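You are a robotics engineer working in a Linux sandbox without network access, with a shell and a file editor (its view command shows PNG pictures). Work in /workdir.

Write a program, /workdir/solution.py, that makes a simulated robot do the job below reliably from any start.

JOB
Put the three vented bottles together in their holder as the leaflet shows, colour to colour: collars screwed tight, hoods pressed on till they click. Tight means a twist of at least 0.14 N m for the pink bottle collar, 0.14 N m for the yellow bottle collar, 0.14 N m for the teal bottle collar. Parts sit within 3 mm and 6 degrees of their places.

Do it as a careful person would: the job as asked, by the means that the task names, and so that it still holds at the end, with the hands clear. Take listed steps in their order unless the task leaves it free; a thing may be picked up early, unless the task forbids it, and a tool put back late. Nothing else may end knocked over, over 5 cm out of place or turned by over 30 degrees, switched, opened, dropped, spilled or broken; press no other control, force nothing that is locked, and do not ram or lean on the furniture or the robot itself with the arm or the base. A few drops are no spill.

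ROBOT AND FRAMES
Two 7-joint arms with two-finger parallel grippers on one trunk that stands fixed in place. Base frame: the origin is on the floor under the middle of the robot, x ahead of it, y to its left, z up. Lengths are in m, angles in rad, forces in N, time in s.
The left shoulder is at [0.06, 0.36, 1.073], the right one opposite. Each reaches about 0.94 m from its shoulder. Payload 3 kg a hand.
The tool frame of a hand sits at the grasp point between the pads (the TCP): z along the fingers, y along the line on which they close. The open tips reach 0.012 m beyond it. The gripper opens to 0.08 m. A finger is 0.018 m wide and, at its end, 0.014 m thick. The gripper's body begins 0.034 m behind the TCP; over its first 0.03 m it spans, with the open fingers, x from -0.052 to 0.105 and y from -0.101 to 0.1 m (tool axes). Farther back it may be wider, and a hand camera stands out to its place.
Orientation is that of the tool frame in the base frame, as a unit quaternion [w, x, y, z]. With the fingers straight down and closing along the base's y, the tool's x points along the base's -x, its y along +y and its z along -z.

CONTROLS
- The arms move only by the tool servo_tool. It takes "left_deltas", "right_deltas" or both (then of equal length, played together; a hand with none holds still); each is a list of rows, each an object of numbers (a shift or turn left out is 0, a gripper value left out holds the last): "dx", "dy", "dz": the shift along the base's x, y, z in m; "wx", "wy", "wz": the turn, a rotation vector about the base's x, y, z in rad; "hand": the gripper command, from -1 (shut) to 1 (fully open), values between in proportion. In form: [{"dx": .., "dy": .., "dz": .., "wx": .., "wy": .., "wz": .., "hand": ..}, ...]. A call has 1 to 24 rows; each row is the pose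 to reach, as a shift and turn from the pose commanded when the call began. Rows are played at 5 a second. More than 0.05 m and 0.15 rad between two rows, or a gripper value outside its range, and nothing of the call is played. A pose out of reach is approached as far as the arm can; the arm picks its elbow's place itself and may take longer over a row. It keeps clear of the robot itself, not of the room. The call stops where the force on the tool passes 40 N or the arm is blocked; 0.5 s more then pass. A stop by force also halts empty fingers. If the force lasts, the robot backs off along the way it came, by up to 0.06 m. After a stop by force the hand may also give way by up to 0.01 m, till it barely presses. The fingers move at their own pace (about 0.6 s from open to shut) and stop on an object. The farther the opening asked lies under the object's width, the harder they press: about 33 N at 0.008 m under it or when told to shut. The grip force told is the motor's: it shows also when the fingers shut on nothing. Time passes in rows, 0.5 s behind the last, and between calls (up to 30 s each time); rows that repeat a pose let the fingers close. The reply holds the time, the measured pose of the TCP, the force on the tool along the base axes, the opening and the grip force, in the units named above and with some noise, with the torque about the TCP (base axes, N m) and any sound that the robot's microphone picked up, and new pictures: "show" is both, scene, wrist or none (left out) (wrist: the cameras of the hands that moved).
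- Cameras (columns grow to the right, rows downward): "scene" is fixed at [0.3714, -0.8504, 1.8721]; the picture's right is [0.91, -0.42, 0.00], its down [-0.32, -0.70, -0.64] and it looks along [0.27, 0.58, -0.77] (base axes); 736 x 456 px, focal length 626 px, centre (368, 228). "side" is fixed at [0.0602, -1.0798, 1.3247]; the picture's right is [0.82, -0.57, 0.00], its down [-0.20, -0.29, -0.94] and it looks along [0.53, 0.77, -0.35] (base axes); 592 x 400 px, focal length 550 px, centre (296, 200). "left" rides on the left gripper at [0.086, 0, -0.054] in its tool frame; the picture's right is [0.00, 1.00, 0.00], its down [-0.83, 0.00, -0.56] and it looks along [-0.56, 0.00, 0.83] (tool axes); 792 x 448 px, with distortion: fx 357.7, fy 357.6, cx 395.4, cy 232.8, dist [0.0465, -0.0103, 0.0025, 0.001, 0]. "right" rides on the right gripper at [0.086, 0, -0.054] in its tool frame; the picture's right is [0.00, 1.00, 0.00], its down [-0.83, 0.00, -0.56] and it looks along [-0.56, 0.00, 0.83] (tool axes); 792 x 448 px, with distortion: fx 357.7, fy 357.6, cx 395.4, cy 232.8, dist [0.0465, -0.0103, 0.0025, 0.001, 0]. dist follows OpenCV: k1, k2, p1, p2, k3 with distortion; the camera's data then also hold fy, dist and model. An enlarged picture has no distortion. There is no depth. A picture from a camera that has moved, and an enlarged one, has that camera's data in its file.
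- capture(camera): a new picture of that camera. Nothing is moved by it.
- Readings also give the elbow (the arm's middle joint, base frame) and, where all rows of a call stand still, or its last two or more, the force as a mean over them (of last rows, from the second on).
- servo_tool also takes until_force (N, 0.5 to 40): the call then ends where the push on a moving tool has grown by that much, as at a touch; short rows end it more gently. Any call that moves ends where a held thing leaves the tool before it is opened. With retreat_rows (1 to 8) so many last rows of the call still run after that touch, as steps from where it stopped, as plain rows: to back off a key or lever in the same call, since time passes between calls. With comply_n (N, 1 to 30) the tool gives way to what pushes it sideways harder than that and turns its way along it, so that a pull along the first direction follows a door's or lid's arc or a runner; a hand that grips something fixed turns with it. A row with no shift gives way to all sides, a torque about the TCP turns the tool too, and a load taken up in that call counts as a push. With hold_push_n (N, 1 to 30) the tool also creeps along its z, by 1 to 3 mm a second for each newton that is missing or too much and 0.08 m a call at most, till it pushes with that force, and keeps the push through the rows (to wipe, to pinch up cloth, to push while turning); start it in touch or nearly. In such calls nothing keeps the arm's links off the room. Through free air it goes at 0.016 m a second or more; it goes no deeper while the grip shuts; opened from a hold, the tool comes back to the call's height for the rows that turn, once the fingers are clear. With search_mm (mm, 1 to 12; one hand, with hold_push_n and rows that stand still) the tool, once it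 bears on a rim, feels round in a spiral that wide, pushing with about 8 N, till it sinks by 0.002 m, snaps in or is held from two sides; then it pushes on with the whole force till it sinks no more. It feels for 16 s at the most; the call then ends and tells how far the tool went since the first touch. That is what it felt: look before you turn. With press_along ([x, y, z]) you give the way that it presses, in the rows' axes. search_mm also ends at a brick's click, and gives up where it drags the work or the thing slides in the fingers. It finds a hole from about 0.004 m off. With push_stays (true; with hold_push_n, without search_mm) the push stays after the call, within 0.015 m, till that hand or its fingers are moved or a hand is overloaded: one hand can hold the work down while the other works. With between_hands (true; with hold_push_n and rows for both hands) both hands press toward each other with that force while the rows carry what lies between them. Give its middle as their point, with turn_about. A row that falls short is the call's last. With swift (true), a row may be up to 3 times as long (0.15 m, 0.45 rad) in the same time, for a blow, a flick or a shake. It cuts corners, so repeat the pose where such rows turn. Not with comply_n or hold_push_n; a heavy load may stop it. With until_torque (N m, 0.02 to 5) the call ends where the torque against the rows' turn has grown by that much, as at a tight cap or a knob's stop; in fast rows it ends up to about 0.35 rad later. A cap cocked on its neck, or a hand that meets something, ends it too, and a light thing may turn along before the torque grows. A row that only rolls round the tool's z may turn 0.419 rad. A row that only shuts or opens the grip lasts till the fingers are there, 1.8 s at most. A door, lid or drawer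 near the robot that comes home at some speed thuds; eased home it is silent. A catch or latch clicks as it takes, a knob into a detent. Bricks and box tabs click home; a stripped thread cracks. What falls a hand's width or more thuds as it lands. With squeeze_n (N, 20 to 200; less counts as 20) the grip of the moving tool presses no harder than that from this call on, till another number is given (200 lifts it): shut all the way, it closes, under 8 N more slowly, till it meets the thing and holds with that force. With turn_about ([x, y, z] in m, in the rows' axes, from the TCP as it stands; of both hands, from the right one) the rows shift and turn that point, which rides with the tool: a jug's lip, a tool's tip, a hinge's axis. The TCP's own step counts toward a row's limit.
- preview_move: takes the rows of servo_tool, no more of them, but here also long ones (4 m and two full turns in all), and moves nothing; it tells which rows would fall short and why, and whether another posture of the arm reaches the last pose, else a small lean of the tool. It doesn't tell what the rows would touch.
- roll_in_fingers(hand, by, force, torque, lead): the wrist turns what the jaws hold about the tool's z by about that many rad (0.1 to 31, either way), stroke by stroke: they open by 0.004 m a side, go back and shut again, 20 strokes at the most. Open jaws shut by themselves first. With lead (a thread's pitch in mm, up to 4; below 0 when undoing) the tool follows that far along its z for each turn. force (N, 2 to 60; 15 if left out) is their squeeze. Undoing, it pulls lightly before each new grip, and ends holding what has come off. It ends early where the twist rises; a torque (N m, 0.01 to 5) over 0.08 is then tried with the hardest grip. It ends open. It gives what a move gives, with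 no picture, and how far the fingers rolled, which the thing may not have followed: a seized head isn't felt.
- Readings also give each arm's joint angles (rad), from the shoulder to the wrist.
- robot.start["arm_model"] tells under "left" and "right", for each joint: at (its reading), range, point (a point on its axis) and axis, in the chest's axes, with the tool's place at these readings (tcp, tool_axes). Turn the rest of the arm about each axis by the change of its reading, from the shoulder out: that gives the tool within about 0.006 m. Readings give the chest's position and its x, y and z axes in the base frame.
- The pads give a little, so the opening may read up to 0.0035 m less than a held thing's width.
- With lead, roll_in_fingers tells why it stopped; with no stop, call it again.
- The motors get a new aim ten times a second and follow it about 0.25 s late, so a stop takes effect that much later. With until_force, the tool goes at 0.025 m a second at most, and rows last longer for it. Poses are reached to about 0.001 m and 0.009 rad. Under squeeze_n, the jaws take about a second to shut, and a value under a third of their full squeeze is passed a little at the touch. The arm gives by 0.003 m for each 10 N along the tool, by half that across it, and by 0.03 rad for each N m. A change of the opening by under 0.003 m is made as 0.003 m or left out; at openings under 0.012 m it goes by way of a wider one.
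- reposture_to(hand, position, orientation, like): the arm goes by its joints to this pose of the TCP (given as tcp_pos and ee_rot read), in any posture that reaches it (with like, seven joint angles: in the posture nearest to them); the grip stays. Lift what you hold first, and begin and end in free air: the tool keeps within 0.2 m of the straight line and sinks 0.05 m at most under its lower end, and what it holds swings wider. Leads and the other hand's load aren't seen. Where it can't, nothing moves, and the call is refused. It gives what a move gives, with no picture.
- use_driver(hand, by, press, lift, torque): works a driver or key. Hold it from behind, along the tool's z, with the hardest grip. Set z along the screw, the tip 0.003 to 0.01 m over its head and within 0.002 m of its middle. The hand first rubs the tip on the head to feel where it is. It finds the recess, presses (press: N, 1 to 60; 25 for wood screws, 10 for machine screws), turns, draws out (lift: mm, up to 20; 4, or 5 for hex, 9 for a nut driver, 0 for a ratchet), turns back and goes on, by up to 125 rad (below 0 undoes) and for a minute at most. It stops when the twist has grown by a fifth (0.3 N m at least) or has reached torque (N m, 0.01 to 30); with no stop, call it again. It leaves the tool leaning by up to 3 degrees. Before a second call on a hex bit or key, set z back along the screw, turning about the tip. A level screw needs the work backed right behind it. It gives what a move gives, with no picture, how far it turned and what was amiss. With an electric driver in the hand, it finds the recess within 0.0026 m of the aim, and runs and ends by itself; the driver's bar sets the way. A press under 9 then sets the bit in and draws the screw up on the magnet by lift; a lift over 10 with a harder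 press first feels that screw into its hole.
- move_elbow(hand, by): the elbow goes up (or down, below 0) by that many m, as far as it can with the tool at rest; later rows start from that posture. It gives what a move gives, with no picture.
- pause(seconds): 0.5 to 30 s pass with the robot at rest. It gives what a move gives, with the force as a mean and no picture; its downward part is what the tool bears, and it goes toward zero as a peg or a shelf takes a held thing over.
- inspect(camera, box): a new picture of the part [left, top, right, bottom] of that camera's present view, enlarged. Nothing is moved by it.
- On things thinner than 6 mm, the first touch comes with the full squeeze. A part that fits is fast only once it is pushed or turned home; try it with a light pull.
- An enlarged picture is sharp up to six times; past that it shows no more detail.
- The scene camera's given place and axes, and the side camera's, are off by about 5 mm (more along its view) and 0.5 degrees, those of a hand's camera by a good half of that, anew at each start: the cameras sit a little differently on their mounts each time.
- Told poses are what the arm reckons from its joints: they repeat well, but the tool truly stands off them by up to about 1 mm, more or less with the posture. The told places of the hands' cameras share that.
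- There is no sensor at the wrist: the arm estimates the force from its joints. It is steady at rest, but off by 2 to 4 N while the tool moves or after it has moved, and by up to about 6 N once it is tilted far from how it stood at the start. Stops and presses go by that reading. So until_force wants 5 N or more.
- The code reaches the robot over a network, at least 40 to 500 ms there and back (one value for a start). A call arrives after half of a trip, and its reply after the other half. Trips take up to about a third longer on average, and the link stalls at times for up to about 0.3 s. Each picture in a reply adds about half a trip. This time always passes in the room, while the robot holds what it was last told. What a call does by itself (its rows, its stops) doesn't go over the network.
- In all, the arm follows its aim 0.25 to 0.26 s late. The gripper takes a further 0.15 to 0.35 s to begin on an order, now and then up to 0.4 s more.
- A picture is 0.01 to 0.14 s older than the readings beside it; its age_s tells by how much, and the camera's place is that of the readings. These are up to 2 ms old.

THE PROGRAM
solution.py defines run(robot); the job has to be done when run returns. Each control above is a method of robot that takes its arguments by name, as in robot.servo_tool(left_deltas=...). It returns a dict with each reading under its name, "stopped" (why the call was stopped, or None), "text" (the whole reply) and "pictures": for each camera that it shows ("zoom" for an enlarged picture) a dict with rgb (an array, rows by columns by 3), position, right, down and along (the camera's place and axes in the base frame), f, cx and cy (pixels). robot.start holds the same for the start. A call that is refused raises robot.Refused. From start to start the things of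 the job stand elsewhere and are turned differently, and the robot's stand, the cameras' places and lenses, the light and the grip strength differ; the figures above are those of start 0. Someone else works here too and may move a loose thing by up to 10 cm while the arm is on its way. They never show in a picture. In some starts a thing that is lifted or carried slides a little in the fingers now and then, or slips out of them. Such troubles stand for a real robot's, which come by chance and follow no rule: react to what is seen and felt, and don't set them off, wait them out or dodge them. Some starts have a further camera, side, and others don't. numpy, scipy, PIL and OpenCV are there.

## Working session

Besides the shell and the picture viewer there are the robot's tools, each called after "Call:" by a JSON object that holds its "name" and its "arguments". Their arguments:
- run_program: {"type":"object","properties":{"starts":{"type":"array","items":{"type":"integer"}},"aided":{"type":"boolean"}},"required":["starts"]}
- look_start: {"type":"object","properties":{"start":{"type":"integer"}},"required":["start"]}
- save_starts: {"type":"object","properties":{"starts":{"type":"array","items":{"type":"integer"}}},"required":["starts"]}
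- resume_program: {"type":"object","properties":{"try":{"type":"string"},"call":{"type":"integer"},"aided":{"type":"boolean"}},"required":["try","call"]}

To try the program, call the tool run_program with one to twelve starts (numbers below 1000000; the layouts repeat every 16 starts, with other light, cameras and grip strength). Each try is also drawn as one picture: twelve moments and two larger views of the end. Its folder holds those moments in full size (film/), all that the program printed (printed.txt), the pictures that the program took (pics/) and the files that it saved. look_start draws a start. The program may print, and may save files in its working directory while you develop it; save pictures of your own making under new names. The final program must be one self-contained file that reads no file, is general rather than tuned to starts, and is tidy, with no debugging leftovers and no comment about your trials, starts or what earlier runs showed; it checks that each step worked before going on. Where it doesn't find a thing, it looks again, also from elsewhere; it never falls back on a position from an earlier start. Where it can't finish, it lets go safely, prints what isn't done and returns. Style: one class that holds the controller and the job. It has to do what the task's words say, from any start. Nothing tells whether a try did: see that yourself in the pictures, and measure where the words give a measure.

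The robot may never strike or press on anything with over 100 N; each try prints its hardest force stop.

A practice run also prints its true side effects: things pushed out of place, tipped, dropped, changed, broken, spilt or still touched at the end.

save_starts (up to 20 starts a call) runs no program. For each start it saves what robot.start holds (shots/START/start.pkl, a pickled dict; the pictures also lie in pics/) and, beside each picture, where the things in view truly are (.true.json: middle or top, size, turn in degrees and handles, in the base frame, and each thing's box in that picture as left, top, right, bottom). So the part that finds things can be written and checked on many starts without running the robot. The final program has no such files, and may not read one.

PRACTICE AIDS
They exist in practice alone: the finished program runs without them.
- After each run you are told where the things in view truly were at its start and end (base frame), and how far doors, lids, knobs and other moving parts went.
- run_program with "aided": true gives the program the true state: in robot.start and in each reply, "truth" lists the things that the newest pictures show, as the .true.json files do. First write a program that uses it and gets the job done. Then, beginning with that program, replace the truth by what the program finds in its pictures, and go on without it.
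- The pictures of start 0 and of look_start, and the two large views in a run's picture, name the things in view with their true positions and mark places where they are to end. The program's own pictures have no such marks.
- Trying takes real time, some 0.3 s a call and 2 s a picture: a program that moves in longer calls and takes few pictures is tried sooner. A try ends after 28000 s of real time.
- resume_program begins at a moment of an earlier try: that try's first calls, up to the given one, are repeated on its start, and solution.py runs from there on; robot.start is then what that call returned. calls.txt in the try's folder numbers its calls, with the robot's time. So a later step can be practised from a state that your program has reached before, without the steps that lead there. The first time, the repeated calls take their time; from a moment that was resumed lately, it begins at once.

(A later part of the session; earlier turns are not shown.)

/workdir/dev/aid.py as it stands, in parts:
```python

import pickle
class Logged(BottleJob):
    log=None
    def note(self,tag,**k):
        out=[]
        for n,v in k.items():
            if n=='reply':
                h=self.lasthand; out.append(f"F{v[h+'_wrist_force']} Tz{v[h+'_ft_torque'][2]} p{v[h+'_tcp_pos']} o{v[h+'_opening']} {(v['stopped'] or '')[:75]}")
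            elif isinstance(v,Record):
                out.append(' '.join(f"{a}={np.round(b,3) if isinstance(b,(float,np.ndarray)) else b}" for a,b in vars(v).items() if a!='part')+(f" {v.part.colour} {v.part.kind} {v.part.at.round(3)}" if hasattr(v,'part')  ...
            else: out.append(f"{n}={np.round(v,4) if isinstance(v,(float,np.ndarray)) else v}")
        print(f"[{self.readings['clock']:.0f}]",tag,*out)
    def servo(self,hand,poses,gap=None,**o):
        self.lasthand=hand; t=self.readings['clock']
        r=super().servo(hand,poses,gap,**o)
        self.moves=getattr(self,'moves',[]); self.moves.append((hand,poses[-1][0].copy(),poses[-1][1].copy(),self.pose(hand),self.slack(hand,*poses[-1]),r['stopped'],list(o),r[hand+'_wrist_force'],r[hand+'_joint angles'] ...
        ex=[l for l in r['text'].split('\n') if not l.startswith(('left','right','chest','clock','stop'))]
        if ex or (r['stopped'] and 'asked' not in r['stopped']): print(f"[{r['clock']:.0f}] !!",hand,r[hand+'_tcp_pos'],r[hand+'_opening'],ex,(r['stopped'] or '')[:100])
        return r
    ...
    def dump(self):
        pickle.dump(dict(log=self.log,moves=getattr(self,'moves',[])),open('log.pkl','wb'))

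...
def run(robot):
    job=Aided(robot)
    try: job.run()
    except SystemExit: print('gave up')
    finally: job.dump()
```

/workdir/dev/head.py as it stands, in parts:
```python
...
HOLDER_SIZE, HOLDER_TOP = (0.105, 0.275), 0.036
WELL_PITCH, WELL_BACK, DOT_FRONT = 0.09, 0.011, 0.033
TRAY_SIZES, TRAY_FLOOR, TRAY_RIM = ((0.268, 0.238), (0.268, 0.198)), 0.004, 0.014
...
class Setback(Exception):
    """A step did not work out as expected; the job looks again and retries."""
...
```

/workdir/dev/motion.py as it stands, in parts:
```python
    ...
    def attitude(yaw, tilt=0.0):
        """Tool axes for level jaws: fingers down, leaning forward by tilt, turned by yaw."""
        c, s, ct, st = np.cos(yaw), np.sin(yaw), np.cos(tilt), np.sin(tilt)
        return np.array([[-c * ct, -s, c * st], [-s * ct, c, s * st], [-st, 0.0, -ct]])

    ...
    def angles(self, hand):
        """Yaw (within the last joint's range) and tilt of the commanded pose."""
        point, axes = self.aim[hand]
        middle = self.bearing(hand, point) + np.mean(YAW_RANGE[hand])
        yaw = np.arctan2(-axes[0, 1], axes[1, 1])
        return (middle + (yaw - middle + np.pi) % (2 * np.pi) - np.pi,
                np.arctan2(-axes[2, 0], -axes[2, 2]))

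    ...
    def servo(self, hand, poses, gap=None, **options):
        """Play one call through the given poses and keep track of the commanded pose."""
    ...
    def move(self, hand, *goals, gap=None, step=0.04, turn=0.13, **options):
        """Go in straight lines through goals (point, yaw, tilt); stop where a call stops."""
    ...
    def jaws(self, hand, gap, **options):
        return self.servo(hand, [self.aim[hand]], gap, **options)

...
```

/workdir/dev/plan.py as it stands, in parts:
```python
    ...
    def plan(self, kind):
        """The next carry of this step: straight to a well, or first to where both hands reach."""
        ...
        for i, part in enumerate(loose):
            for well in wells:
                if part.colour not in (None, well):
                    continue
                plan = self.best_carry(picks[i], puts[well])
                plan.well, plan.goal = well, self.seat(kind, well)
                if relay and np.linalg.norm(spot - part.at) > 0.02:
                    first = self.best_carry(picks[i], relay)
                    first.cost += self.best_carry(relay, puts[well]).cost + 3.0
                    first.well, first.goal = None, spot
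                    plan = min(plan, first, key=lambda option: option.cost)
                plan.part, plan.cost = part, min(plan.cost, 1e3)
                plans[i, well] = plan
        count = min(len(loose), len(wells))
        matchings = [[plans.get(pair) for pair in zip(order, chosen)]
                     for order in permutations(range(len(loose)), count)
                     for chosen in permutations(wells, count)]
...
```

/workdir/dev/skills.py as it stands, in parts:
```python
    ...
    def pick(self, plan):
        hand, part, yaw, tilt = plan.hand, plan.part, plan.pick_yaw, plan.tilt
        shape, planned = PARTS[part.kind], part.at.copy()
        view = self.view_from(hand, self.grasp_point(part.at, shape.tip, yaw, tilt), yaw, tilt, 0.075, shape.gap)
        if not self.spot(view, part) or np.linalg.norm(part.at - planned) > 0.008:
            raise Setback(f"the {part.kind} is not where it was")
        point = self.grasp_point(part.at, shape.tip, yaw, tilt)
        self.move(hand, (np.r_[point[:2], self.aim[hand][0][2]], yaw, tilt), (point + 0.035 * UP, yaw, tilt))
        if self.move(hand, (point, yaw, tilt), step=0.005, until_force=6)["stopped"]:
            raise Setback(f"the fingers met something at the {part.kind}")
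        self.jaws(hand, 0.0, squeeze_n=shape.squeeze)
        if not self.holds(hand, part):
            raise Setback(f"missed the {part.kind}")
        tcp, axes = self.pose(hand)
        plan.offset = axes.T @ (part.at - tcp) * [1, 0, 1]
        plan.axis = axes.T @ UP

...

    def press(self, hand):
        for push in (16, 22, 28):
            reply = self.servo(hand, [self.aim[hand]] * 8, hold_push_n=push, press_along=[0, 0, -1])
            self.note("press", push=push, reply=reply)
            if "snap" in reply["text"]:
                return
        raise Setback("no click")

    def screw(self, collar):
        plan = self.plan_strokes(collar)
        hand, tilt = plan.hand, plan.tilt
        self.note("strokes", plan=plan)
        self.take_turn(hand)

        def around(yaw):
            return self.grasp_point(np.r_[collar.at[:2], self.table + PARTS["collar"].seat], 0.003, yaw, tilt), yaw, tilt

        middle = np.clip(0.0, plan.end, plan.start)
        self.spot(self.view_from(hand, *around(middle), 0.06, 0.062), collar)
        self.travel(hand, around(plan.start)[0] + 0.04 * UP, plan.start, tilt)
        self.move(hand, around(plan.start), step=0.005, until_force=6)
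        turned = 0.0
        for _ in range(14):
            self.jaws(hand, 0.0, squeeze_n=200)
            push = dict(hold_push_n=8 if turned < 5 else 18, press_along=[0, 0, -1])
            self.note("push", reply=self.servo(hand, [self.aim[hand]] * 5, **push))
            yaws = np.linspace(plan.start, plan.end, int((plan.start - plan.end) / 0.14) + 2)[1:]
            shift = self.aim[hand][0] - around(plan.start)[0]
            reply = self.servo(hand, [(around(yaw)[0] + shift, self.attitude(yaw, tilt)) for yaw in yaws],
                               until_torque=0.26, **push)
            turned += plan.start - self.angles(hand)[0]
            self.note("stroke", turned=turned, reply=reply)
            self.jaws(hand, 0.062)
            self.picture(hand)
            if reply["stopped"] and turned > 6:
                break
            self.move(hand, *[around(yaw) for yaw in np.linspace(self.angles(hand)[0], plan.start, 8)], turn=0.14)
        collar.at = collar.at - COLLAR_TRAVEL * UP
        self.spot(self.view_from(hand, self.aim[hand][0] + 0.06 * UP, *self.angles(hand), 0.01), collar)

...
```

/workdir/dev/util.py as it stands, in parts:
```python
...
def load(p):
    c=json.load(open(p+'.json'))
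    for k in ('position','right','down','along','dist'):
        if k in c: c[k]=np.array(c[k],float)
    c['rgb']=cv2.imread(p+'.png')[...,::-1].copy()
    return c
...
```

```bash
cd /workdir; cut -c1-170 runs/009_start1/printed.txt | sed 's/stopped in row//; s/the force on the tool changed by as much as was asked/TOUCH/' | grep -v "push F" | head -70
```

```text
[51] plan cost=0.005 hand=left tilt=0.0 pick_yaw=-0.01 put_yaw=-0.011 well=pink goal=[0.793 0.203 0.748] pink bottle [0.752 0.353 0.744]
[71] put short=0.0003 F[0.4, -1.2, 3.6] Tz0.18 p[0.7934, 0.2035, 0.81] o0.0505  9 (left hand): the force on the tool changed by as much as w
[73] plan cost=0.03 hand=left tilt=0.0 pick_yaw=-0.009 put_yaw=-0.025 well=yellow goal=[0.793 0.113 0.748] yellow bottle [0.837 0.353 0.744]
[89] put short=0.0004 F[2.0, -0.4, 0.9] Tz0.09 p[0.7933, 0.1131, 0.81] o0.0505  9 (left hand): the force on the tool changed by as much as w
[91] plan cost=0.485 hand=left tilt=0.175 pick_yaw=-0.012 put_yaw=0.069 well=teal goal=[0.793 0.023 0.748] teal bottle [0.667 0.353 0.744]
   SLID [ 0.0021 -0.0005  0.0005] 0 0.0505
[107] put short=-0.001 F[1.3, 0.6, 2.2] Tz0.28 p[0.7935, 0.0227, 0.8114] o0.0505  8 (left hand): the force on the tool changed by as much as w
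[109] plan cost=0.575 hand=left tilt=0.0 pick_yaw=0.039 put_yaw=-0.011 well=pink goal=[0.793 0.203 0.834] None vent [ 0.667 -0.112  0.797]
   SLID [ 0.0011  0.0006 -0.0013] 1 0.0169
[125] put short=0.0002 F[-0.7, 0.7, 2.4] Tz0.18 p[0.7943, 0.2031, 0.8505] o0.0169  13 (left hand): the force on the tool changed by as much as 
[128] plan cost=1.631 hand=right tilt=0.262 pick_yaw=0.009 put_yaw=0.181 well=teal goal=[0.793 0.023 0.834] None vent [ 0.837 -0.112  0.797]
[148] put short=-0.0007 F[-1.1, 1.1, 0.7] Tz0.23 p[0.7928, 0.023, 0.8515] o0.0166  13 (right hand): the force on the tool changed by as much as
[150] plan cost=2.255 hand=left tilt=0.262 pick_yaw=-0.499 put_yaw=-0.025 well=yellow goal=[0.793 0.113 0.834] None vent [ 0.752 -0.112  0.797]
[173] put short=0.0004 F[2.0, -0.7, 1.6] Tz0.19 p[0.7906, 0.1135, 0.8515] o0.0166  13 (left hand): the force on the tool changed by as much as 
[175] plan cost=1.056 hand=right tilt=0.262 pick_yaw=0.019 put_yaw=0.081 well=teal goal=[0.793 0.023 0.836] None teat [ 0.837 -0.187  0.744]
[195] put short=0.0079 F[-0.7, 1.3, -0.4] Tz0.1 p[0.793, 0.0229, 0.8805] o0.0095  5 (right hand): the force on the tool changed by as much as 
SETBACK the teat did not go down
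   at setback [0.793, 0.0229, 0.8805] 0.0095 [([0.667, -0.187, 0.761], 0), ([0.752, -0.187, 0.761], 0), ([0.794, 0.023, 0.862], 2)]
   now [([0.667, -0.187, 0.761], 0), ([0.752, -0.187, 0.761], 0), ([0.793, 0.023, 0.853], 0)]
[197] plan cost=0.465 hand=left tilt=0.175 pick_yaw=-0.031 put_yaw=-0.025 well=yellow goal=[0.793 0.113 0.836] None teat [0.793 0.023 0.836]
[219] put short=-0.0002 F[0.8, 0.5, 3.2] Tz0.14 p[0.7907, 0.1128, 0.8724] o0.0097  6 (left hand): the force on the tool changed by as much as w
[222] plan cost=1.062 hand=right tilt=0.262 pick_yaw=0.045 put_yaw=0.081 well=teal goal=[0.793 0.023 0.836] None teat [ 0.752 -0.187  0.744]
[240] put short=0.0108 F[-1.8, 1.2, 1.0] Tz0.19 p[0.7932, 0.0233, 0.8842] o0.0065  5 (right hand): the force on the tool changed by as much as 
SETBACK the teat did not go down
   at setback [0.7932, 0.0233, 0.8842] 0.0065 [([0.667, -0.187, 0.761], 0), ([0.794, 0.023, 0.863], 0), ([0.793, 0.113, 0.853], 0)]
   now [([0.667, -0.187, 0.761], 0), ([0.793, 0.023, 0.853], 0), ([0.793, 0.113, 0.853], 0)]
[243] plan cost=0.461 hand=left tilt=0.175 pick_yaw=-0.031 put_yaw=-0.011 well=pink goal=[0.793 0.203 0.836] None teat [0.793 0.023 0.836]
[262] put short=-0.0007 F[1.1, 0.0, 2.3] Tz0.34 p[0.7924, 0.203, 0.8722] o0.0099  6 (left hand): the force on the tool changed by as much as w
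[264] plan cost=1.057 hand=right tilt=0.262 pick_yaw=-0.022 put_yaw=0.081 well=teal goal=[0.793 0.023 0.836] None teat [ 0.667 -0.187  0.744]
[283] put short=0.009 F[-1.2, 0.5, 0.4] Tz0.22 p[0.7925, 0.0233, 0.8828] o0.0067  5 (right hand): the force on the tool changed by as much as 
SETBACK the teat did not go down
   at setback [0.7925, 0.0233, 0.8828] 0.0067 [([0.794, 0.023, 0.863], 1), ([0.793, 0.203, 0.853], 0), ([0.793, 0.113, 0.853], 0)]
   now [([0.793, 0.024, 0.853], 0), ([0.793, 0.203, 0.853], 0), ([0.793, 0.113, 0.853], 0)]
[286] plan cost=0.466 hand=left tilt=0.175 pick_yaw=-0.03 put_yaw=-0.031 well=teal goal=[0.793 0.023 0.836] None teat [0.793 0.024 0.836]
[305] put short=-0.0016 F[1.9, 1.7, 5.4] Tz0.25 p[0.7929, 0.0224, 0.8718] o0.0099  6 (left hand): the force on the tool changed by as much as w
[307] plan cost=1.364 hand=right tilt=0.262 pick_yaw=-1.164 put_yaw=0.181 well=teal goal=[0.793 0.023 0.829] teal collar [ 0.752 -0.265  0.744]
[330] put short=0.0001 F[-0.3, 0.1, 0.3] Tz0.15 p[0.7917, 0.0228, 0.8473] o0.0503  11 (right hand): the force on the tool changed by as much as
[332] strokes cost=3.792 hand=left tilt=0.105 start=0.37 end=-1.13
[353] stroke turned=1.4933 F[1.4, 0.5, 8.2] Tz0.04 p[0.793, 0.0229, 0.8442] o0.0493 
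[365] stroke turned=2.9913 F[-1.4, 0.8, 7.4] Tz0.03 p[0.7928, 0.0231, 0.8419] o0.0503 
[376] stroke turned=3.8958 F[-2.4, 0.5, 2.7] Tz0.24 p[0.7919, 0.0215, 0.8411] o0.0498  8 (left hand): the torque grew by the amount asked; the comm
[386] stroke turned=5.3964 F[-0.2, 1.2, 8.8] Tz0.02 p[0.793, 0.0229, 0.8438] o0.0498 
[398] stroke turned=6.8899 F[-3.9, 3.5, 17.6] Tz-0.02 p[0.7936, 0.0221, 0.84] o0.0493 
[412] stroke turned=8.3878 F[-3.8, 5.9, 17.0] Tz0.03 p[0.7931, 0.0238, 0.8338] o0.0504 
[425] stroke turned=9.8639 F[-0.8, -0.6, 3.1] Tz0.07 p[0.7926, 0.0231, 0.8347] o0.0503  11 (left hand): the torque grew by the amount asked; the com
[427] plan cost=5.92 hand=right tilt=0.436 pick_yaw=0.955 put_yaw=0.773 well=yellow goal=[0.793 0.113 0.829] yellow collar [ 0.667 -0.265  0.744]
[448] put short=0.0006 F[-1.2, 1.7, -0.3] Tz0.0 p[0.791, 0.1108, 0.8483] o0.0503  11 (right hand): the force on the tool changed by as much as
[449] strokes cost=1.164 hand=left tilt=0.0 start=1.275 end=-1.325
[471] stroke turned=2.602 F[0.6, -1.0, 8.9] Tz0.03 p[0.7933, 0.1109, 0.8423] o0.0503 
[486] stroke turned=5.204 F[-1.0, -0.5, 9.4] Tz0.07 p[0.7927, 0.1119, 0.8381] o0.0501 
[502] stroke turned=7.8072 F[-3.1, 0.1, 15.6] Tz0.08 p[0.7941, 0.1121, 0.8382] o0.0493 
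[515] stroke turned=8.96 F[-0.2, -0.4, 3.7] Tz0.08 p[0.7932, 0.1123, 0.8346] o0.0503  10 (left hand): the torque grew by the amount asked; the com
[518] plan cost=8.364 hand=right tilt=0.087 pick_yaw=0.922 put_yaw=-0.018 well=None goal=[0.657 0.033 0.74 ] pink collar [ 0.837 -0.265  0.744]
   SLID [0.0002 0.0021 0.0005] 0 0.0503
[539] put short=-0.0003 F[-1.6, 1.7, 0.7] Tz0.21 p[0.6567, 0.0335, 0.7571] o0.0503  11 (right hand): the force on the tool changed by as much as
[542] plan cost=0.905 hand=left tilt=0.0 pick_yaw=0.001 put_yaw=-0.011 well=pink goal=[0.793 0.203 0.829] pink collar [0.658 0.034 0.74 ]
[564] put short=0.0004 F[1.6, 0.1, 2.3] Tz0.22 p[0.7941, 0.203, 0.846] o0.0503  11 (left hand): the force on the tool changed by as much as 
[565] strokes cost=1.158 hand=left tilt=0.0 start=1.289 end=-1.311
[579] stroke turned=2.5932 F[0.4, -1.0, 7.1] Tz0.05 p[0.7933, 0.2031, 0.8428] o0.0499 
[595] stroke turned=5.192 F[1.7, -4.2, 8.5] Tz-0.03 p[0.7937, 0.2023, 0.8395] o0.0493 
[609] stroke turned=7.798 F[0.4, -4.8, 17.9] Tz0.03 p[0.7931, 0.2016, 0.8375] o0.0496 
[624] stroke turned=9.6673 F[1.9, 0.0, 3.3] Tz0.03 p[0.7947, 0.2025, 0.835] o0.0499  15 (left hand): the torque grew by the amount asked; the com
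[627] plan cost=0.205 hand=left tilt=0.0 pick_yaw=-0.776 put_yaw=-0.025 well=yellow goal=[0.793 0.113 0.842] yellow hood [0.752 0.446 0.744]
[643] put short=0.0018 F[1.9, 0.4, 2.2] Tz0.14 p[0.7943, 0.1133, 0.8603] o0.0499  8 (left hand): the force on the tool changed by as much as w
[645] press push=16 F[0.3, 1.9, 15.9] Tz0.14 p[0.7953, 0.1124, 0.8598] o0.0499 
[648] !! left [0.7961, 0.1126, 0.8566] 0.0504 ['heard: snap'] 
[648] press push=22 F[-1.3, 2.2, 21.3] Tz0.18 p[0.7961, 0.1126, 0.8566] o0.0504 
[651] plan cost=0.533 hand=left tilt=0.087 pick_yaw=-0.69 put_yaw=-0.011 well=pink goal=[0.793 0.203 0.842] pink hood [0.837 0.446 0.744]
[668] put short=0.0002 F[0.8, 1.3, 2.3] Tz0.08 p[0.7926, 0.2023, 0.8612] o0.0496  9 (left hand): the force on the tool changed by as much as w
[671] press push=16 F[-1.0, 1.9, 16.9] Tz0.09 p[0.7937, 0.2019, 0.8606] o0.0496 
```

```bash
cd /workdir; python3 - <<'E'
import pickle,numpy as np
from scipy.spatial.transform import Rotation as R
d=pickle.load(open('runs/009_start1/log.pkl','rb'))
M=[m for m in d['moves'] if not m[5] and 'hold_push_n' not in m[6]]
e=np.array([m[3][0]-m[1] for m in M])*1e3; sl=np.array([m[4] for m in M]); r=np.array([R.from_matrix(m[3][1]@m[2].T).as_rotvec() for m in M]); F=np.array([m[7] for m in M])
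for a,b in ((0,.012),(.012,.02),(.02,.03),(.03,.06),(.06,1)):
    k=(sl>=a)&(sl<b); print(a,b,k.sum(),e[k].mean(0).round(2),e[k].std(0).round(2),np.abs(e[k]).max(0).round(1),(r[k].std(0)*1e3).round(1),F[k].std(0).round(1))
print(len(d['log']),[ (l['opening']) for l in d['log'] if 'put' in l['stack'] and l['opening']<0.013])
E
ls -la runs/009_start1/log.pkl
python3 - <<'E'
import re
def sub(f,a,b):
    s=open(f).read(); assert a in s,(f,a); open(f,'w').write(s.replace(a,b))
sub('/workdir/dev/head.py','0.09, 0.011, 0.033','0.09, 0.012, 0.032')
sub('/workdir/dev/skills.py','self.jaws(hand, 0.0, squeeze_n=shape.squeeze)\n','self.note("grip", reply=self.jaws(hand, 0.0075 if part.kind == "teat" else 0.0, squeeze_n=shape.squeeze))\n')
sub('/workdir/dev/plan.py','.cost + 3.0','.cost + 2.0')
s=open('/workdir/dev/skills.py').read()
a=s.index('    def press(self'); b=s.index('    def screw(self')
s=s[:a]+'''    def press(self, hand):
        for push in (9, 16, 23, 30):
            reply = self.servo(hand, [self.aim[hand]] * 5, 0.0, hold_push_n=push, press_along=[0, 0, -1], squeeze_n=200)
            self.note("press", push=push, reply=reply)
            if "snap" in reply["text"]:
                return
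        raise Setback("no click")

'''+s[b:]
a=s.index('        turned = 0.0'); b=s.index('        collar.at = collar.at - COLLAR')
s=s[:a]+'''        turned, stops = 0.0, 0
        for _ in range(14):
            self.jaws(hand, 0.0, squeeze_n=200)
            firm = turned > 6.5
            while stops < 2 and self.angles(hand)[0] - plan.end > 0.3:
                for force in (5, 11, 17) if firm else (4, 8):
                    push = dict(hold_push_n=force, press_along=[0, 0, -1])
                    reply = self.servo(hand, [self.aim[hand]] * 2, **push)
                self.note("push", reply=reply)
                start = self.angles(hand)[0]
                yaws = np.linspace(start, plan.end, int((start - plan.end) / (0.09 if firm else 0.14)) + 2)[1:25]
                shift = self.aim[hand][0] - around(start)[0]
                reply = self.servo(hand, [(around(yaw)[0] + shift, self.attitude(yaw, tilt)) for yaw in yaws],
                                   until_torque=0.24 if firm else 0.5, **push)
                turned += start - self.angles(hand)[0]
                stops = (stops + 1 if start - self.angles(hand)[0] < 0.4 else 1) if reply["stopped"] and firm else 0
                self.note("stroke", turned=turned, reply=reply)
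            self.jaws(hand, 0.062)
            if stops == 2:
                break
            self.move(hand, *[around(yaw) for yaw in np.linspace(self.angles(hand)[0], plan.start, 8)], turn=0.14)
'''+s[b:]
open('/workdir/dev/skills.py','w').write(s)
sub('/workdir/dev/aid.py',"o{v[h+'_opening']} {(v['stopped'] or '')[:75]}","o{v[h+'_opening']} g{v[h+'_grasp_force']} {short(v['stopped'])}")
sub('/workdir/dev/aid.py',"(r['stopped'] or '')[:100]","short(r['stopped'])")
sub('/workdir/dev/aid.py',"import pickle\n","import pickle\ndef short(s): return '' if not s else ('TORQUE' if 'torque grew' in s else 'TOUCH' if 'as was asked' in s else s[11:90])\n")
sub('/workdir/dev/aid.py',"    finally: job.dump()","    finally:\n        job.dump(); open('out.txt','w').write(''.join(OUT))")
sub('/workdir/dev/aid.py',"import pickle\n","import pickle\nOUT=[]\ndef print(*a): OUT.append(' '.join(map(str,a))+'\\n')\n")
E
cat dev/head.py dev/motion.py dev/plan.py dev/skills.py dev/aid.py > solution.py
```

```text
0 0.012 1 [ 0.   0.  -0.1] [0. 0. 0.] [0.  0.  0.1] [0. 0. 0.] [0. 0. 0.]
0.012 0.02 29 [-0.27 -0.05 -1.19] [0.48 0.5  2.84] [ 1.7  1.5 10.4] [2.5 2.7 2.9] [1.1 0.8 1.7]
0.02 0.03 31 [-0.06  0.03 -0.97] [0.62 0.37 4.01] [ 2.4  1.2 18.8] [1.8 3.1 2.2] [1.2 0.8 1.8]
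0.03 0.06 90 [-0.03  0.14 -0.48] [0.39 0.73 1.7 ] [1.3 4.6 9.6] [3.1 2.4 2.9] [1.1 0.9 1.3]
0.06 1 86 [-0.02 -0.04 -0.12] [0.52 0.47 1.36] [ 2.2  1.4 11.9] [2.7 3.  2.5] [1.4 1.1 1.4]
97 [0.0067, 0.0097, 0.0065, 0.0099, 0.0067, 0.0097]
-rw-r--r-- 1 agent agent 14382803 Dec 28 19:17 runs/009_start1/log.pkl
```

Call:
{"name": "run_program", "arguments": {"starts": [2,3,5,10,12,13], "aided": true}}

```text
start 2: the program ran to its end; ended at 322 s after 174 calls; force stops 0; side effects: none; picture: runs/010_start2/film.png
truly, at the start (base frame, m): bamboo bottle holder middle [0.746, 0.085, 0.758], turned -94.0 degrees; pink vented bottle middle [0.716, 0.318, 0.787], turned -90.0 degrees; blue vent tube middle [0.631, -0.148, 0.78], turned -90.0 degrees; latex teat middle [0.631, -0.223, 0.761], turned -90.0 degrees; yellow vented bottle middle [0.801, 0.318, 0.787], turned -90.0 degrees; blue vent tube middle [0.716, -0.148, 0.78], turned -90.0 degrees; latex teat middle [0.716, -0.223, 0.761], turned -90.0 degrees; teal vented bottle middle [0.631, 0.318, 0.787], turned -90.0 degrees; blue vent tube middle [0.801, -0.148, 0.78], turned -90.0 degrees; latex teat middle [0.801, -0.223, 0.761], turned -90.0 degrees; pink bottle collar middle [0.801, -0.301, 0.755], turned -135.0 degrees; pink bottle hood middle [0.801, 0.411, 0.762], turned -135.0 degrees; yellow bottle collar middle [0.631, -0.301, 0.755], turned -135.0 degrees; yellow bottle hood middle [0.716, 0.411, 0.762], turned -135.0 degrees; teal bottle collar middle [0.716, -0.301, 0.755], turned -135.0 degrees; teal bottle hood middle [0.631, 0.411, 0.762], turned -135.0 degrees
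truly, at the end (base frame, m): bamboo bottle holder middle [0.746, 0.085, 0.758], turned -94.0 degrees; pink vented bottle middle [0.764, 0.174, 0.791], turned -89.0 degrees; blue vent tube middle [0.765, 0.174, 0.816], turned -86.0 degrees; latex teat middle [0.658, -0.163, 0.761], turned -92.0 degrees; yellow vented bottle middle [0.758, 0.084, 0.791], turned -90.0 degrees; blue vent tube middle [0.758, 0.085, 0.816], turned -76.0 degrees; latex teat middle [0.757, 0.085, 0.853], turned -87.0 degrees; teal vented bottle middle [0.751, -0.005, 0.791], turned -91.0 degrees; blue vent tube middle [0.751, -0.005, 0.816], turned -90.0 degrees; latex teat middle [0.751, -0.005, 0.853], turned -90.0 degrees; pink bottle collar middle [0.801, -0.301, 0.755], turned -135.0 degrees; pink bottle hood middle [0.801, 0.411, 0.762], turned -135.0 degrees; yellow bottle collar middle [0.631, -0.301, 0.755], turned -135.0 degrees; yellow bottle hood middle [0.716, 0.411, 0.762], turned -135.0 degrees; teal bottle collar middle [0.716, -0.301, 0.755], turned -135.0 degrees; teal bottle hood middle [0.631, 0.411, 0.762], turned -135.0 degrees

start 3: the program ran to its end; ended at 146 s after 81 calls; force stops 3, the hardest at 45 N; side effects: none; picture: runs/010_start3/film.png
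truly, at the start (base frame, m): bamboo bottle holder middle [0.711, 0.113, 0.758], turned -90.0 degrees; pink vented bottle middle [0.681, 0.353, 0.787], turned -90.0 degrees; blue vent tube middle [0.596, -0.112, 0.78], turned -90.0 degrees; latex teat middle [0.596, -0.187, 0.761], turned -90.0 degrees; yellow vented bottle middle [0.766, 0.353, 0.787], turned -90.0 degrees; blue vent tube middle [0.681, -0.112, 0.78], turned -90.0 degrees; latex teat middle [0.681, -0.187, 0.761], turned -90.0 degrees; teal vented bottle middle [0.596, 0.353, 0.787], turned -90.0 degrees; blue vent tube middle [0.766, -0.112, 0.78], turned -90.0 degrees; latex teat middle [0.766, -0.187, 0.761], turned -90.0 degrees; pink bottle collar middle [0.766, -0.265, 0.755], turned -135.0 degrees; pink bottle hood middle [0.766, 0.446, 0.762], turned -135.0 degrees; yellow bottle collar middle [0.596, -0.265, 0.755], turned -135.0 degrees; yellow bottle hood middle [0.681, 0.446, 0.762], turned -135.0 degrees; teal bottle collar middle [0.681, -0.265, 0.755], turned -135.0 degrees; teal bottle hood middle [0.596, 0.446, 0.762], turned -135.0 degrees
truly, at the end (base frame, m): bamboo bottle holder middle [0.712, 0.109, 0.758], turned -90.0 degrees; pink vented bottle middle [0.687, 0.39, 0.787], turned -88.0 degrees; blue vent tube middle [0.596, -0.112, 0.78], turned -90.0 degrees; latex teat middle [0.596, -0.187, 0.761], turned -90.0 degrees; yellow vented bottle middle [0.766, 0.354, 0.787], turned -90.0 degrees; blue vent tube middle [0.681, -0.112, 0.78], turned -90.0 degrees; latex teat middle [0.681, -0.187, 0.761], turned -90.0 degrees; teal vented bottle middle [0.709, 0.32, 0.776], turned -162.0 degrees; blue vent tube middle [0.766, -0.112, 0.78], turned -90.0 degrees;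 latex teat middle [0.766, -0.187, 0.761], turned -90.0 degrees; pink bottle collar middle [0.766, -0.265, 0.755], turned -135.0 degrees; pink bottle hood middle [0.766, 0.447, 0.762], turned -135.0 degrees; yellow bottle collar middle [0.596, -0.265, 0.755], turned -135.0 degrees; yellow bottle hood middle [0.681, 0.447, 0.762], turned -135.0 degrees; teal bottle collar middle [0.681, -0.265, 0.755], turned -135.0 degrees; teal bottle hood middle [0.596, 0.447, 0.762], turned -135.0 degrees

start 5: the program ran to its end; ended at 103 s after 77 calls; force stops 3, the hardest at 54 N; side effects: none; picture: runs/010_start5/film.png
truly, at the start (base frame, m): bamboo bottle holder middle [0.57, 0.043, 0.758], turned -90.0 degrees; pink vented bottle middle [0.539, 0.282, 0.787], turned -90.0 degrees; blue vent tube middle [0.455, -0.183, 0.78], turned -90.0 degrees; latex teat middle [0.455, -0.258, 0.761], turned -90.0 degrees; yellow vented bottle middle [0.624, 0.283, 0.787], turned -90.0 degrees; blue vent tube middle [0.54, -0.183, 0.78], turned -90.0 degrees; latex teat middle [0.54, -0.258, 0.761], turned -90.0 degrees; teal vented bottle middle [0.454, 0.282, 0.787], turned -90.0 degrees; blue vent tube middle [0.625, -0.183, 0.78], turned -90.0 degrees; latex teat middle [0.625, -0.258, 0.761], turned -90.0 degrees; pink bottle collar middle [0.625, -0.336, 0.755], turned -135.0 degrees; pink bottle hood middle [0.624, 0.376, 0.762], turned -135.0 degrees; yellow bottle collar middle [0.455, -0.336, 0.755], turned -135.0 degrees; yellow bottle hood middle [0.539, 0.375, 0.762], turned -135.0 degrees; teal bottle collar middle [0.54, -0.336, 0.755], turned -135.0 degrees; teal bottle hood middle [0.454, 0.375, 0.762], turned -135.0 degrees
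truly, at the end (base frame, m): bamboo bottle holder middle [0.57, 0.043, 0.758], turned -90.0 degrees; pink vented bottle middle [0.54, 0.274, 0.787], turned -91.0 degrees; blue vent tube middle [0.455, -0.183, 0.78], turned -90.0 degrees; latex teat middle [0.455, -0.258, 0.761], turned -90.0 degrees; yellow vented bottle middle [0.625, 0.282, 0.787], turned -90.0 degrees; blue vent tube middle [0.54, -0.183, 0.78], turned -90.0 degrees; latex teat middle [0.54, -0.258, 0.761], turned -90.0 degrees; teal vented bottle middle [0.54, 0.282, 0.873], turned -88.0 degrees; blue vent tube middle [0.625, -0.183, 0.78], turned -90.0 degrees; latex teat middle [0.625, -0.258, 0.761], turned -90.0 degrees; pink bottle collar middle [0.625, -0.336, 0.755], turned -135.0 degrees; pink bottle hood middle [0.625, 0.375, 0.762], turned -135.0 degrees; yellow bottle collar middle [0.455, -0.336, 0.755], turned -135.0 degrees; yellow bottle hood middle [0.54, 0.375, 0.762], turned -135.0 degrees; teal bottle collar middle [0.54, -0.336, 0.755], turned -135.0 degrees; teal bottle hood middle [0.455, 0.375, 0.762], turned -135.0 degrees

start 10: the program ran to its end; ended at 222 s after 159 calls; force stops 0; side effects: none; picture: runs/010_start10/film.png
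truly, at the start (base frame, m): bamboo bottle holder middle [0.782, -0.028, 0.758], turned -90.0 degrees; pink vented bottle middle [0.755, 0.209, 0.787], turned -93.0 degrees; blue vent tube middle [0.667, -0.254, 0.78], turned -90.0 degrees; latex teat middle [0.667, -0.329, 0.761], turned -90.0 degrees; yellow vented bottle middle [0.84, 0.205, 0.787], turned -93.0 degrees; blue vent tube middle [0.752, -0.254, 0.78], turned -90.0 degrees; latex teat middle [0.752, -0.329, 0.761], turned -90.0 degrees; teal vented bottle middle [0.67, 0.214, 0.787], turned -93.0 degrees; blue vent tube middle [0.837, -0.254, 0.78], turned -90.0 degrees; latex teat middle [0.837, -0.329, 0.761], turned -90.0 degrees; pink bottle collar middle [0.837, -0.407, 0.755], turned -135.0 degrees; pink bottle hood middle [0.844, 0.298, 0.762], turned -138.0 degrees; yellow bottle collar middle [0.667, -0.407, 0.755], turned -135.0 degrees; yellow bottle hood middle [0.76, 0.302, 0.762], turned -138.0 degrees; teal bottle collar middle [0.752, -0.407, 0.755], turned -135.0 degrees; teal bottle hood middle [0.675, 0.307, 0.762], turned -138.0 degrees
truly, at the end (base frame, m): bamboo bottle holder middle [0.782, -0.028, 0.758], turned -90.0 degrees; pink vented bottle middle [0.794, 0.062, 0.791], turned -131.0 degrees; blue vent tube middle [0.794, 0.062, 0.816], turned -64.0 degrees; latex teat middle [0.667, -0.329, 0.761], turned -90.0 degrees; yellow vented bottle middle [0.794, -0.028, 0.791], turned -105.0 degrees; blue vent tube middle [0.795, -0.119, 0.816], turned -86.0 degrees; latex teat middle [0.756, -0.329, 0.761], turned -90.0 degrees; teal vented bottle middle [0.794, -0.119, 0.791], turned -130.0 degrees; blue vent tube middle [0.795, -0.028, 0.816], turned -90.0 degrees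; latex teat middle [0.837, -0.329, 0.761], turned -90.0 degrees; pink bottle collar middle [0.837, -0.407, 0.755], turned -135.0 degrees; pink bottle hood middle [0.844, 0.298, 0.762], turned -138.0 degrees; yellow bottle collar middle [0.667, -0.407, 0.755], turned -135.0 degrees; yellow bottle hood middle [0.76, 0.302, 0.762], turned -138.0 degrees; teal bottle collar middle [0.752, -0.407, 0.755], turned -135.0 degrees; teal bottle hood middle [0.675, 0.307, 0.762], turned -138.0 degrees

start 12: the program ran to its end; ended at 711 s after 358 calls; force stops 0; side effects: none; picture: runs/010_start12/film.png
truly, at the start (base frame, m): bamboo bottle holder middle [0.711, 0.042, 0.758], turned -90.0 degrees; pink vented bottle middle [0.681, 0.282, 0.787], turned -90.0 degrees; blue vent tube middle [0.596, -0.183, 0.78], turned -90.0 degrees; latex teat middle [0.596, -0.258, 0.761], turned -90.0 degrees; yellow vented bottle middle [0.766, 0.282, 0.787], turned -90.0 degrees; blue vent tube middle [0.681, -0.183, 0.78], turned -90.0 degrees; latex teat middle [0.681, -0.258, 0.761], turned -90.0 degrees; teal vented bottle middle [0.596, 0.282, 0.787], turned -90.0 degrees; blue vent tube middle [0.766, -0.183, 0.78], turned -90.0 degrees; latex teat middle [0.766, -0.258, 0.761], turned -90.0 degrees; pink bottle collar middle [0.766, -0.336, 0.755], turned -135.0 degrees; pink bottle hood middle [0.766, 0.375, 0.762], turned -135.0 degrees; yellow bottle collar middle [0.596, -0.336, 0.755], turned -135.0 degrees; yellow bottle hood middle [0.681, 0.375, 0.762], turned -135.0 degrees; teal bottle collar middle [0.681, -0.336, 0.755], turned -135.0 degrees; teal bottle hood middle [0.596, 0.375, 0.762], turned -135.0 degrees
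truly, at the end (base frame, m): bamboo bottle holder middle [0.712, 0.042, 0.758], turned -90.0 degrees; pink vented bottle middle [0.724, 0.133, 0.791], turned -128.0 degrees; blue vent tube middle [0.723, 0.132, 0.816], turned -130.0 degrees; latex teat middle [0.723, 0.132, 0.853], turned -130.0 degrees; yellow vented bottle middle [0.724, 0.043, 0.791], turned -101.0 degrees; blue vent tube middle [0.724, 0.043, 0.816], turned -95.0 degrees; latex teat middle [0.737, -0.22, 0.761], turned -95.0 degrees; teal vented bottle middle [0.723, -0.048, 0.791], turned -91.0 degrees; blue vent tube middle [0.723, -0.048, 0.816], turned -95.0 degrees; latex teat middle [0.766, -0.258, 0.761], turned -90.0 degrees; pink bottle collar middle [0.724, 0.133, 0.836], turned -104.0 degrees; pink bottle hood middle [0.724, 0.133, 0.859], turned -180.0 degrees; yellow bottle collar middle [0.724, 0.043, 0.836], turned -14.0 degrees; yellow bottle hood middle [0.724, 0.043, 0.859], turned -93.0 degrees; teal bottle collar middle [0.723, -0.048, 0.836], turned 116.0 degrees; teal bottle hood middle [0.723, -0.048, 0.859], turned -175.0 degrees

start 13: the program ran to its end; ended at 118 s after 92 calls; force stops 0; side effects: none; picture: runs/010_start13/film.png
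truly, at the start (base frame, m): bamboo bottle holder middle [0.747, 0.078, 0.758], turned -90.0 degrees; pink vented bottle middle [0.716, 0.318, 0.787], turned -90.0 degrees; blue vent tube middle [0.631, -0.148, 0.78], turned -90.0 degrees; latex teat middle [0.631, -0.223, 0.761], turned -90.0 degrees; yellow vented bottle middle [0.801, 0.318, 0.787], turned -90.0 degrees; blue vent tube middle [0.716, -0.148, 0.78], turned -90.0 degrees; latex teat middle [0.716, -0.223, 0.761], turned -90.0 degrees; teal vented bottle middle [0.631, 0.318, 0.787], turned -90.0 degrees; blue vent tube middle [0.801, -0.148, 0.78], turned -90.0 degrees; latex teat middle [0.801, -0.223, 0.761], turned -90.0 degrees; pink bottle collar middle [0.801, -0.301, 0.755], turned -135.0 degrees; pink bottle hood middle [0.801, 0.411, 0.762], turned -135.0 degrees; yellow bottle collar middle [0.631, -0.301, 0.755], turned -135.0 degrees; yellow bottle hood middle [0.716, 0.411, 0.762], turned -135.0 degrees; teal bottle collar middle [0.716, -0.301, 0.755], turned -135.0 degrees; teal bottle hood middle [0.631, 0.411, 0.762], turned -135.0 degrees
truly, at the end (base frame, m): bamboo bottle holder middle [0.747, 0.078, 0.758], turned -90.0 degrees; pink vented bottle middle [0.716, 0.318, 0.787], turned -90.0 degrees; blue vent tube middle [0.631, -0.148, 0.78], turned -90.0 degrees; latex teat middle [0.631, -0.223, 0.761], turned -90.0 degrees; yellow vented bottle middle [0.758, 0.077, 0.791], turned -99.0 degrees; blue vent tube middle [0.716, -0.148, 0.78], turned -90.0 degrees; latex teat middle [0.716, -0.223, 0.761], turned -90.0 degrees; teal vented bottle middle [0.631, 0.318, 0.787], turned -90.0 degrees; blue vent tube middle [0.801, -0.148, 0.78], turned -90.0 degrees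; latex teat middle [0.801, -0.223, 0.761], turned -90.0 degrees; pink bottle collar middle [0.801, -0.301, 0.755], turned -135.0 degrees; pink bottle hood middle [0.801, 0.411, 0.762], turned -135.0 degrees; yellow bottle collar middle [0.631, -0.301, 0.755], turned -135.0 degrees; yellow bottle hood middle [0.716, 0.411, 0.762], turned -135.0 degrees; teal bottle collar middle [0.716, -0.301, 0.755], turned -135.0 degrees; teal bottle hood middle [0.631, 0.411, 0.762], turned -135.0 degrees
```

```bash
cd /workdir; for d in runs/01[0-5]_*; do echo $d; grep -B1 -A2 -h "SETBACK\|gave" $d/out.txt | cut -c1-170; grep -h "moved\|SLID\|!!" $d/out.txt | grep -v "snap\|moved hood" | cut -c1-150; done
```

```text
runs/010_start10
[86] put short=0.0236 F[-1.2, 2.2, -1.4] Tz-0.02 p[0.7922, -0.0279, 0.8349] o0.0505 g24.6 TOUCH
SETBACK the bottle did not go down
   at setback [0.7922, -0.0279, 0.8349] 0.0505 [([0.794, -0.028, 0.814], 0)]
   now [([0.793, -0.028, 0.791], 0)]
--
[107] put short=0.0226 F[0.8, 0.0, 0.8] Tz0.12 p[0.7931, -0.0277, 0.8346] o0.0502 g24.9 TOUCH
SETBACK the bottle did not go down
   at setback [0.7931, -0.0277, 0.8346] 0.0502 [([0.794, -0.028, 0.814], 0)]
   now [([0.792, -0.029, 0.791], 0)]
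--
[204] !! right [0.7516, -0.3292, 0.8103] 0.0075 [] row 1 (right hand): the held thing left the tool; the commanded pose is now the
SETBACK stopped in row 1 (right hand): the held thing left the tool; the commanded pose is now the measured one
   at setback [0.7516, -0.3292, 0.8103] 0.0075 [([0.667, -0.329, 0.761], 0), ([0.753, -0.329, 0.761], 0), ([0.837, -0.329, 0.761], 0)]
   now [([0.667, -0.329, 0.761], 0), ([0.753, -0.329, 0.761], 0), ([0.837, -0.329, 0.761], 0)]
--
[215] !! right [0.7527, -0.3295, 0.8188] 0.0116 [] row 2 (right hand): the held thing left the tool; the commanded pose is now the
SETBACK stopped in row 2 (right hand): the held thing left the tool; the commanded pose is now the measured one
   at setback [0.7527, -0.3295, 0.8188] 0.0116 [([0.667, -0.329, 0.761], 0), ([0.756, -0.329, 0.761], 0), ([0.837, -0.329, 0.761], 0)]
   now [([0.667, -0.329, 0.761], 0), ([0.756, -0.329, 0.761], 0), ([0.837, -0.329, 0.761], 0)]
[204] !! right [0.7516, -0.3292, 0.8103] 0.0075 [] row 1 (right hand): the held thing left the tool; the commanded pose is now the
[215] !! right [0.7527, -0.3295, 0.8188] 0.0116 [] row 2 (right hand): the held thing left the tool; the commanded pose is now the
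runs/010_start12
[78] put short=0.0226 F[1.0, 1.0, 0.7] Tz-0.18 p[0.7233, 0.1319, 0.8331] o0.0503 g26.3 TOUCH
SETBACK the bottle did not go down
   at setback [0.7233, 0.1319, 0.8331] 0.0503 [([0.723, 0.132, 0.814], 0)]
   now [([0.723, 0.132, 0.791], 0)]
--
[250] put short=0.0079 F[-0.1, -1.4, -1.0] Tz-0.06 p[0.7244, -0.0482, 0.8802] o0.0094 g21.4 TOUCH
SETBACK the teat did not go down
   at setback [0.7244, -0.0482, 0.8802] 0.0094 [([0.724, -0.048, 0.862], 2), ([0.737, -0.22, 0.761], 0), ([0.766, -0.258, 0.761], 0)]
   now [([0.722, -0.048, 0.853], 0), ([0.737, -0.22, 0.761], 0), ([0.766, -0.258, 0.761], 0)]
   SLID [-0.0016 -0.2616  0.1571] 0 0.0082
   moved teat None [ 0.014 -0.262 -0.092] 0
[294] !! right [0.766, -0.2578, 0.779] 0.0074 [] row 1 (right hand): the held thing left the tool; the commanded pose is now the
   SLID [-0.0065  0.1795  0.0632] 0 0.0101
   moved teat None [0.   0.18 0.  ] 0
runs/010_start13
[68] put short=0.0228 F[-1.4, -1.3, 1.2] Tz0.01 p[0.7592, 0.078, 0.8332] o0.0504 g29.9 TOUCH
SETBACK the bottle did not go down
   at setback [0.7592, 0.078, 0.8332] 0.0504 [([0.759, 0.078, 0.815], 0)]
   now [([0.758, 0.078, 0.791], 0)]
--
[83] put short=0.0227 F[-0.5, -0.4, 1.5] Tz0.03 p[0.7584, 0.0781, 0.8327] o0.0508 g30.6 TOUCH
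SETBACK the bottle did not go down
   at setback [0.7584, 0.0781, 0.8327] 0.0508 [([0.759, 0.078, 0.814], 0)]
   now [([0.758, 0.078, 0.791], 0)]
--
[97] put short=0.0228 F[-1.4, -1.6, 2.1] Tz-0.1 p[0.7594, 0.0776, 0.8329] o0.0504 g30.0 TOUCH
SETBACK the bottle did not go down
   at setback [0.7594, 0.0776, 0.8329] 0.0504 [([0.758, 0.078, 0.814], 0)]
   now [([0.758, 0.078, 0.791], 0)]
--
[111] put short=0.0232 F[0.0, -0.5, -0.1] Tz-0.1 p[0.7583, 0.0779, 0.8334] o0.0504 g30.5 TOUCH
SETBACK the bottle did not go down
   at setback [0.7583, 0.0779, 0.8334] 0.0504 [([0.759, 0.078, 0.814], 0)]
   now [([0.758, 0.077, 0.791], 0)]
runs/010_start2
[85] put short=0.0231 F[0.7, -1.4, -0.2] Tz-0.12 p[0.7585, 0.0841, 0.833] o0.0505 g27.2 TOUCH
SETBACK the bottle did not go down
   at setback [0.7585, 0.0841, 0.833] 0.0505 [([0.758, 0.084, 0.814], 0)]
   now [([0.758, 0.084, 0.791], 0)]
--
[148] put short=0.0228 F[0.4, 0.2, 0.2] Tz-0.03 p[0.7516, -0.0057, 0.8328] o0.0505 g26.9 TOUCH
SETBACK the bottle did not go down
   at setback [0.7516, -0.0057, 0.8328] 0.0505 [([0.752, -0.006, 0.813], 0)]
   now [([0.752, -0.006, 0.791], 0)]
--
   moved teat None [0.027 0.06  0.   ] 0
SETBACK the teat is not where it was
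   at setback [0.6193, -0.2161, 0.8542] 0.0278 [([0.658, -0.163, 0.761], 0), ([0.716, -0.223, 0.761], 0), ([0.751, -0.005, 0.853], 0)]
   now [([0.658, -0.163, 0.761], 0), ([0.716, -0.223, 0.761], 0), ([0.751, -0.005, 0.853], 0)]
--
[312] put short=0.0081 F[1.3, 0.1, -1.4] Tz0.01 p[0.7559, 0.0842, 0.8818] o0.0093 g5.6 TOUCH
SETBACK the teat did not go down
   at setback [0.7559, 0.0842, 0.8818] 0.0093 [([0.658, -0.163, 0.761], 0), ([0.758, 0.085, 0.861], 1), ([0.751, -0.005, 0.853], 0)]
   now [([0.658, -0.163, 0.761], 0), ([0.757, 0.085, 0.853], 0), ([0.751, -0.005, 0.853], 0)]
   SLID [ 0.0017 -0.0003 -0.0008] 0 0.0505
   SLID [-0.0003  0.0019  0.0001] 0 0.0168
   moved teat None [0.027 0.06  0.   ] 0
   SLID [-0.0002  0.0018  0.0007] 0 0.009
runs/010_start3
[100] !! left [0.6813, 0.3529, 0.8918] 0.0678 [] row 13 (left hand): the force on the tool passed its limit at 40 N (the reading
SETBACK stopped in row 13 (left hand): the force on the tool passed its limit at 40 N (the readings are from after the stop); the commanded pose is now the measured one
   at setback [0.6813, 0.3529, 0.8918] 0.0678 [([0.681, 0.353, 0.787], 0)]
   now [([0.681, 0.353, 0.787], 0)]
--
[110] !! left [0.6866, 0.3517, 0.8865] 0.0678 [] row 3 (left hand): the force on the tool passed its limit at 45 N (the readings
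SETBACK the fingers met something at the bottle
   at setback [0.6873, 0.3514, 0.8864] 0.0707 [([0.685, 0.369, 0.787], 0)]
   now [([0.685, 0.372, 0.787], 0)]
--
[122] !! left [0.6884, 0.3701, 0.8864] 0.0678 [] row 3 (left hand): the force on the tool passed its limit at 42 N (the readings
SETBACK the fingers met something at the bottle
   at setback [0.6883, 0.3701, 0.886] 0.0677 [([0.687, 0.39, 0.787], 0)]
   now [([0.687, 0.39, 0.787], 0)]
[128] plan cost=0.02 hand=left tilt=0.0 pick_yaw=0.048 put_yaw=-0.032 well=pink goal=[0.723 0.203 0.748] pink bottle [0.687 0.39  0.744]
SETBACK the fingers met something at the bottle
   at setback [0.6869, 0.3899, 0.8077] 0.0675 [([0.687, 0.39, 0.787], 0)]
   now [([0.687, 0.39, 0.787], 0)]
   moved bottle teal [ 0.    -0.008  0.071] 2
[100] !! left [0.6813, 0.3529, 0.8918] 0.0678 [] row 13 (left hand): the force on the tool passed its limit at 40 N (the reading
   moved bottle pink [0.002 0.002 0.   ] 0
[110] !! left [0.6866, 0.3517, 0.8865] 0.0678 [] row 3 (left hand): the force on the tool passed its limit at 45 N (the readings
[122] !! left [0.6884, 0.3701, 0.8864] 0.0678 [] row 3 (left hand): the force on the tool passed its limit at 42 N (the readings
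runs/010_start5
[71] put short=0.0225 F[-1.0, -0.2, -0.3] Tz-0.05 p[0.5817, -0.0475, 0.8328] o0.0507 g29.3 TOUCH
SETBACK the bottle did not go down
   at setback [0.5817, -0.0475, 0.8328] 0.0507 [([0.582, -0.048, 0.814], 0)]
   now [([0.582, -0.038, 0.981], 1)]
--
[80] !! left [0.5439, 0.2753, 0.8819] 0.0677 [] row 2 (left hand): the force on the tool passed its limit at 47 N (the readings
SETBACK the fingers met something at the bottle
   at setback [0.5444, 0.2761, 0.8818] 0.0677 [([0.54, 0.274, 0.787], 0)]
   now [([0.54, 0.274, 0.787], 0)]
--
[88] !! left [0.5441, 0.2731, 0.8819] 0.0677 [] row 3 (left hand): the force on the tool passed its limit at 54 N (the readings
SETBACK the fingers met something at the bottle
   at setback [0.5447, 0.2732, 0.8817] 0.0677 [([0.54, 0.274, 0.787], 0)]
   now [([0.54, 0.274, 0.787], 0)]
--
[96] !! left [0.5437, 0.274, 0.8819] 0.0677 [] row 3 (left hand): the force on the tool passed its limit at 41 N (the readings
SETBACK the fingers met something at the bottle
   at setback [0.5433, 0.2744, 0.8819] 0.0677 [([0.54, 0.274, 0.787], 0)]
   now [([0.54, 0.274, 0.787], 0)]
   moved bottle pink [ 0.001 -0.006  0.001] 3
[80] !! left [0.5439, 0.2753, 0.8819] 0.0677 [] row 2 (left hand): the force on the tool passed its limit at 47 N (the readings
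[88] !! left [0.5441, 0.2731, 0.8819] 0.0677 [] row 3 (left hand): the force on the tool passed its limit at 54 N (the readings
[96] !! left [0.5437, 0.274, 0.8819] 0.0677 [] row 3 (left hand): the force on the tool passed its limit at 41 N (the readings
```

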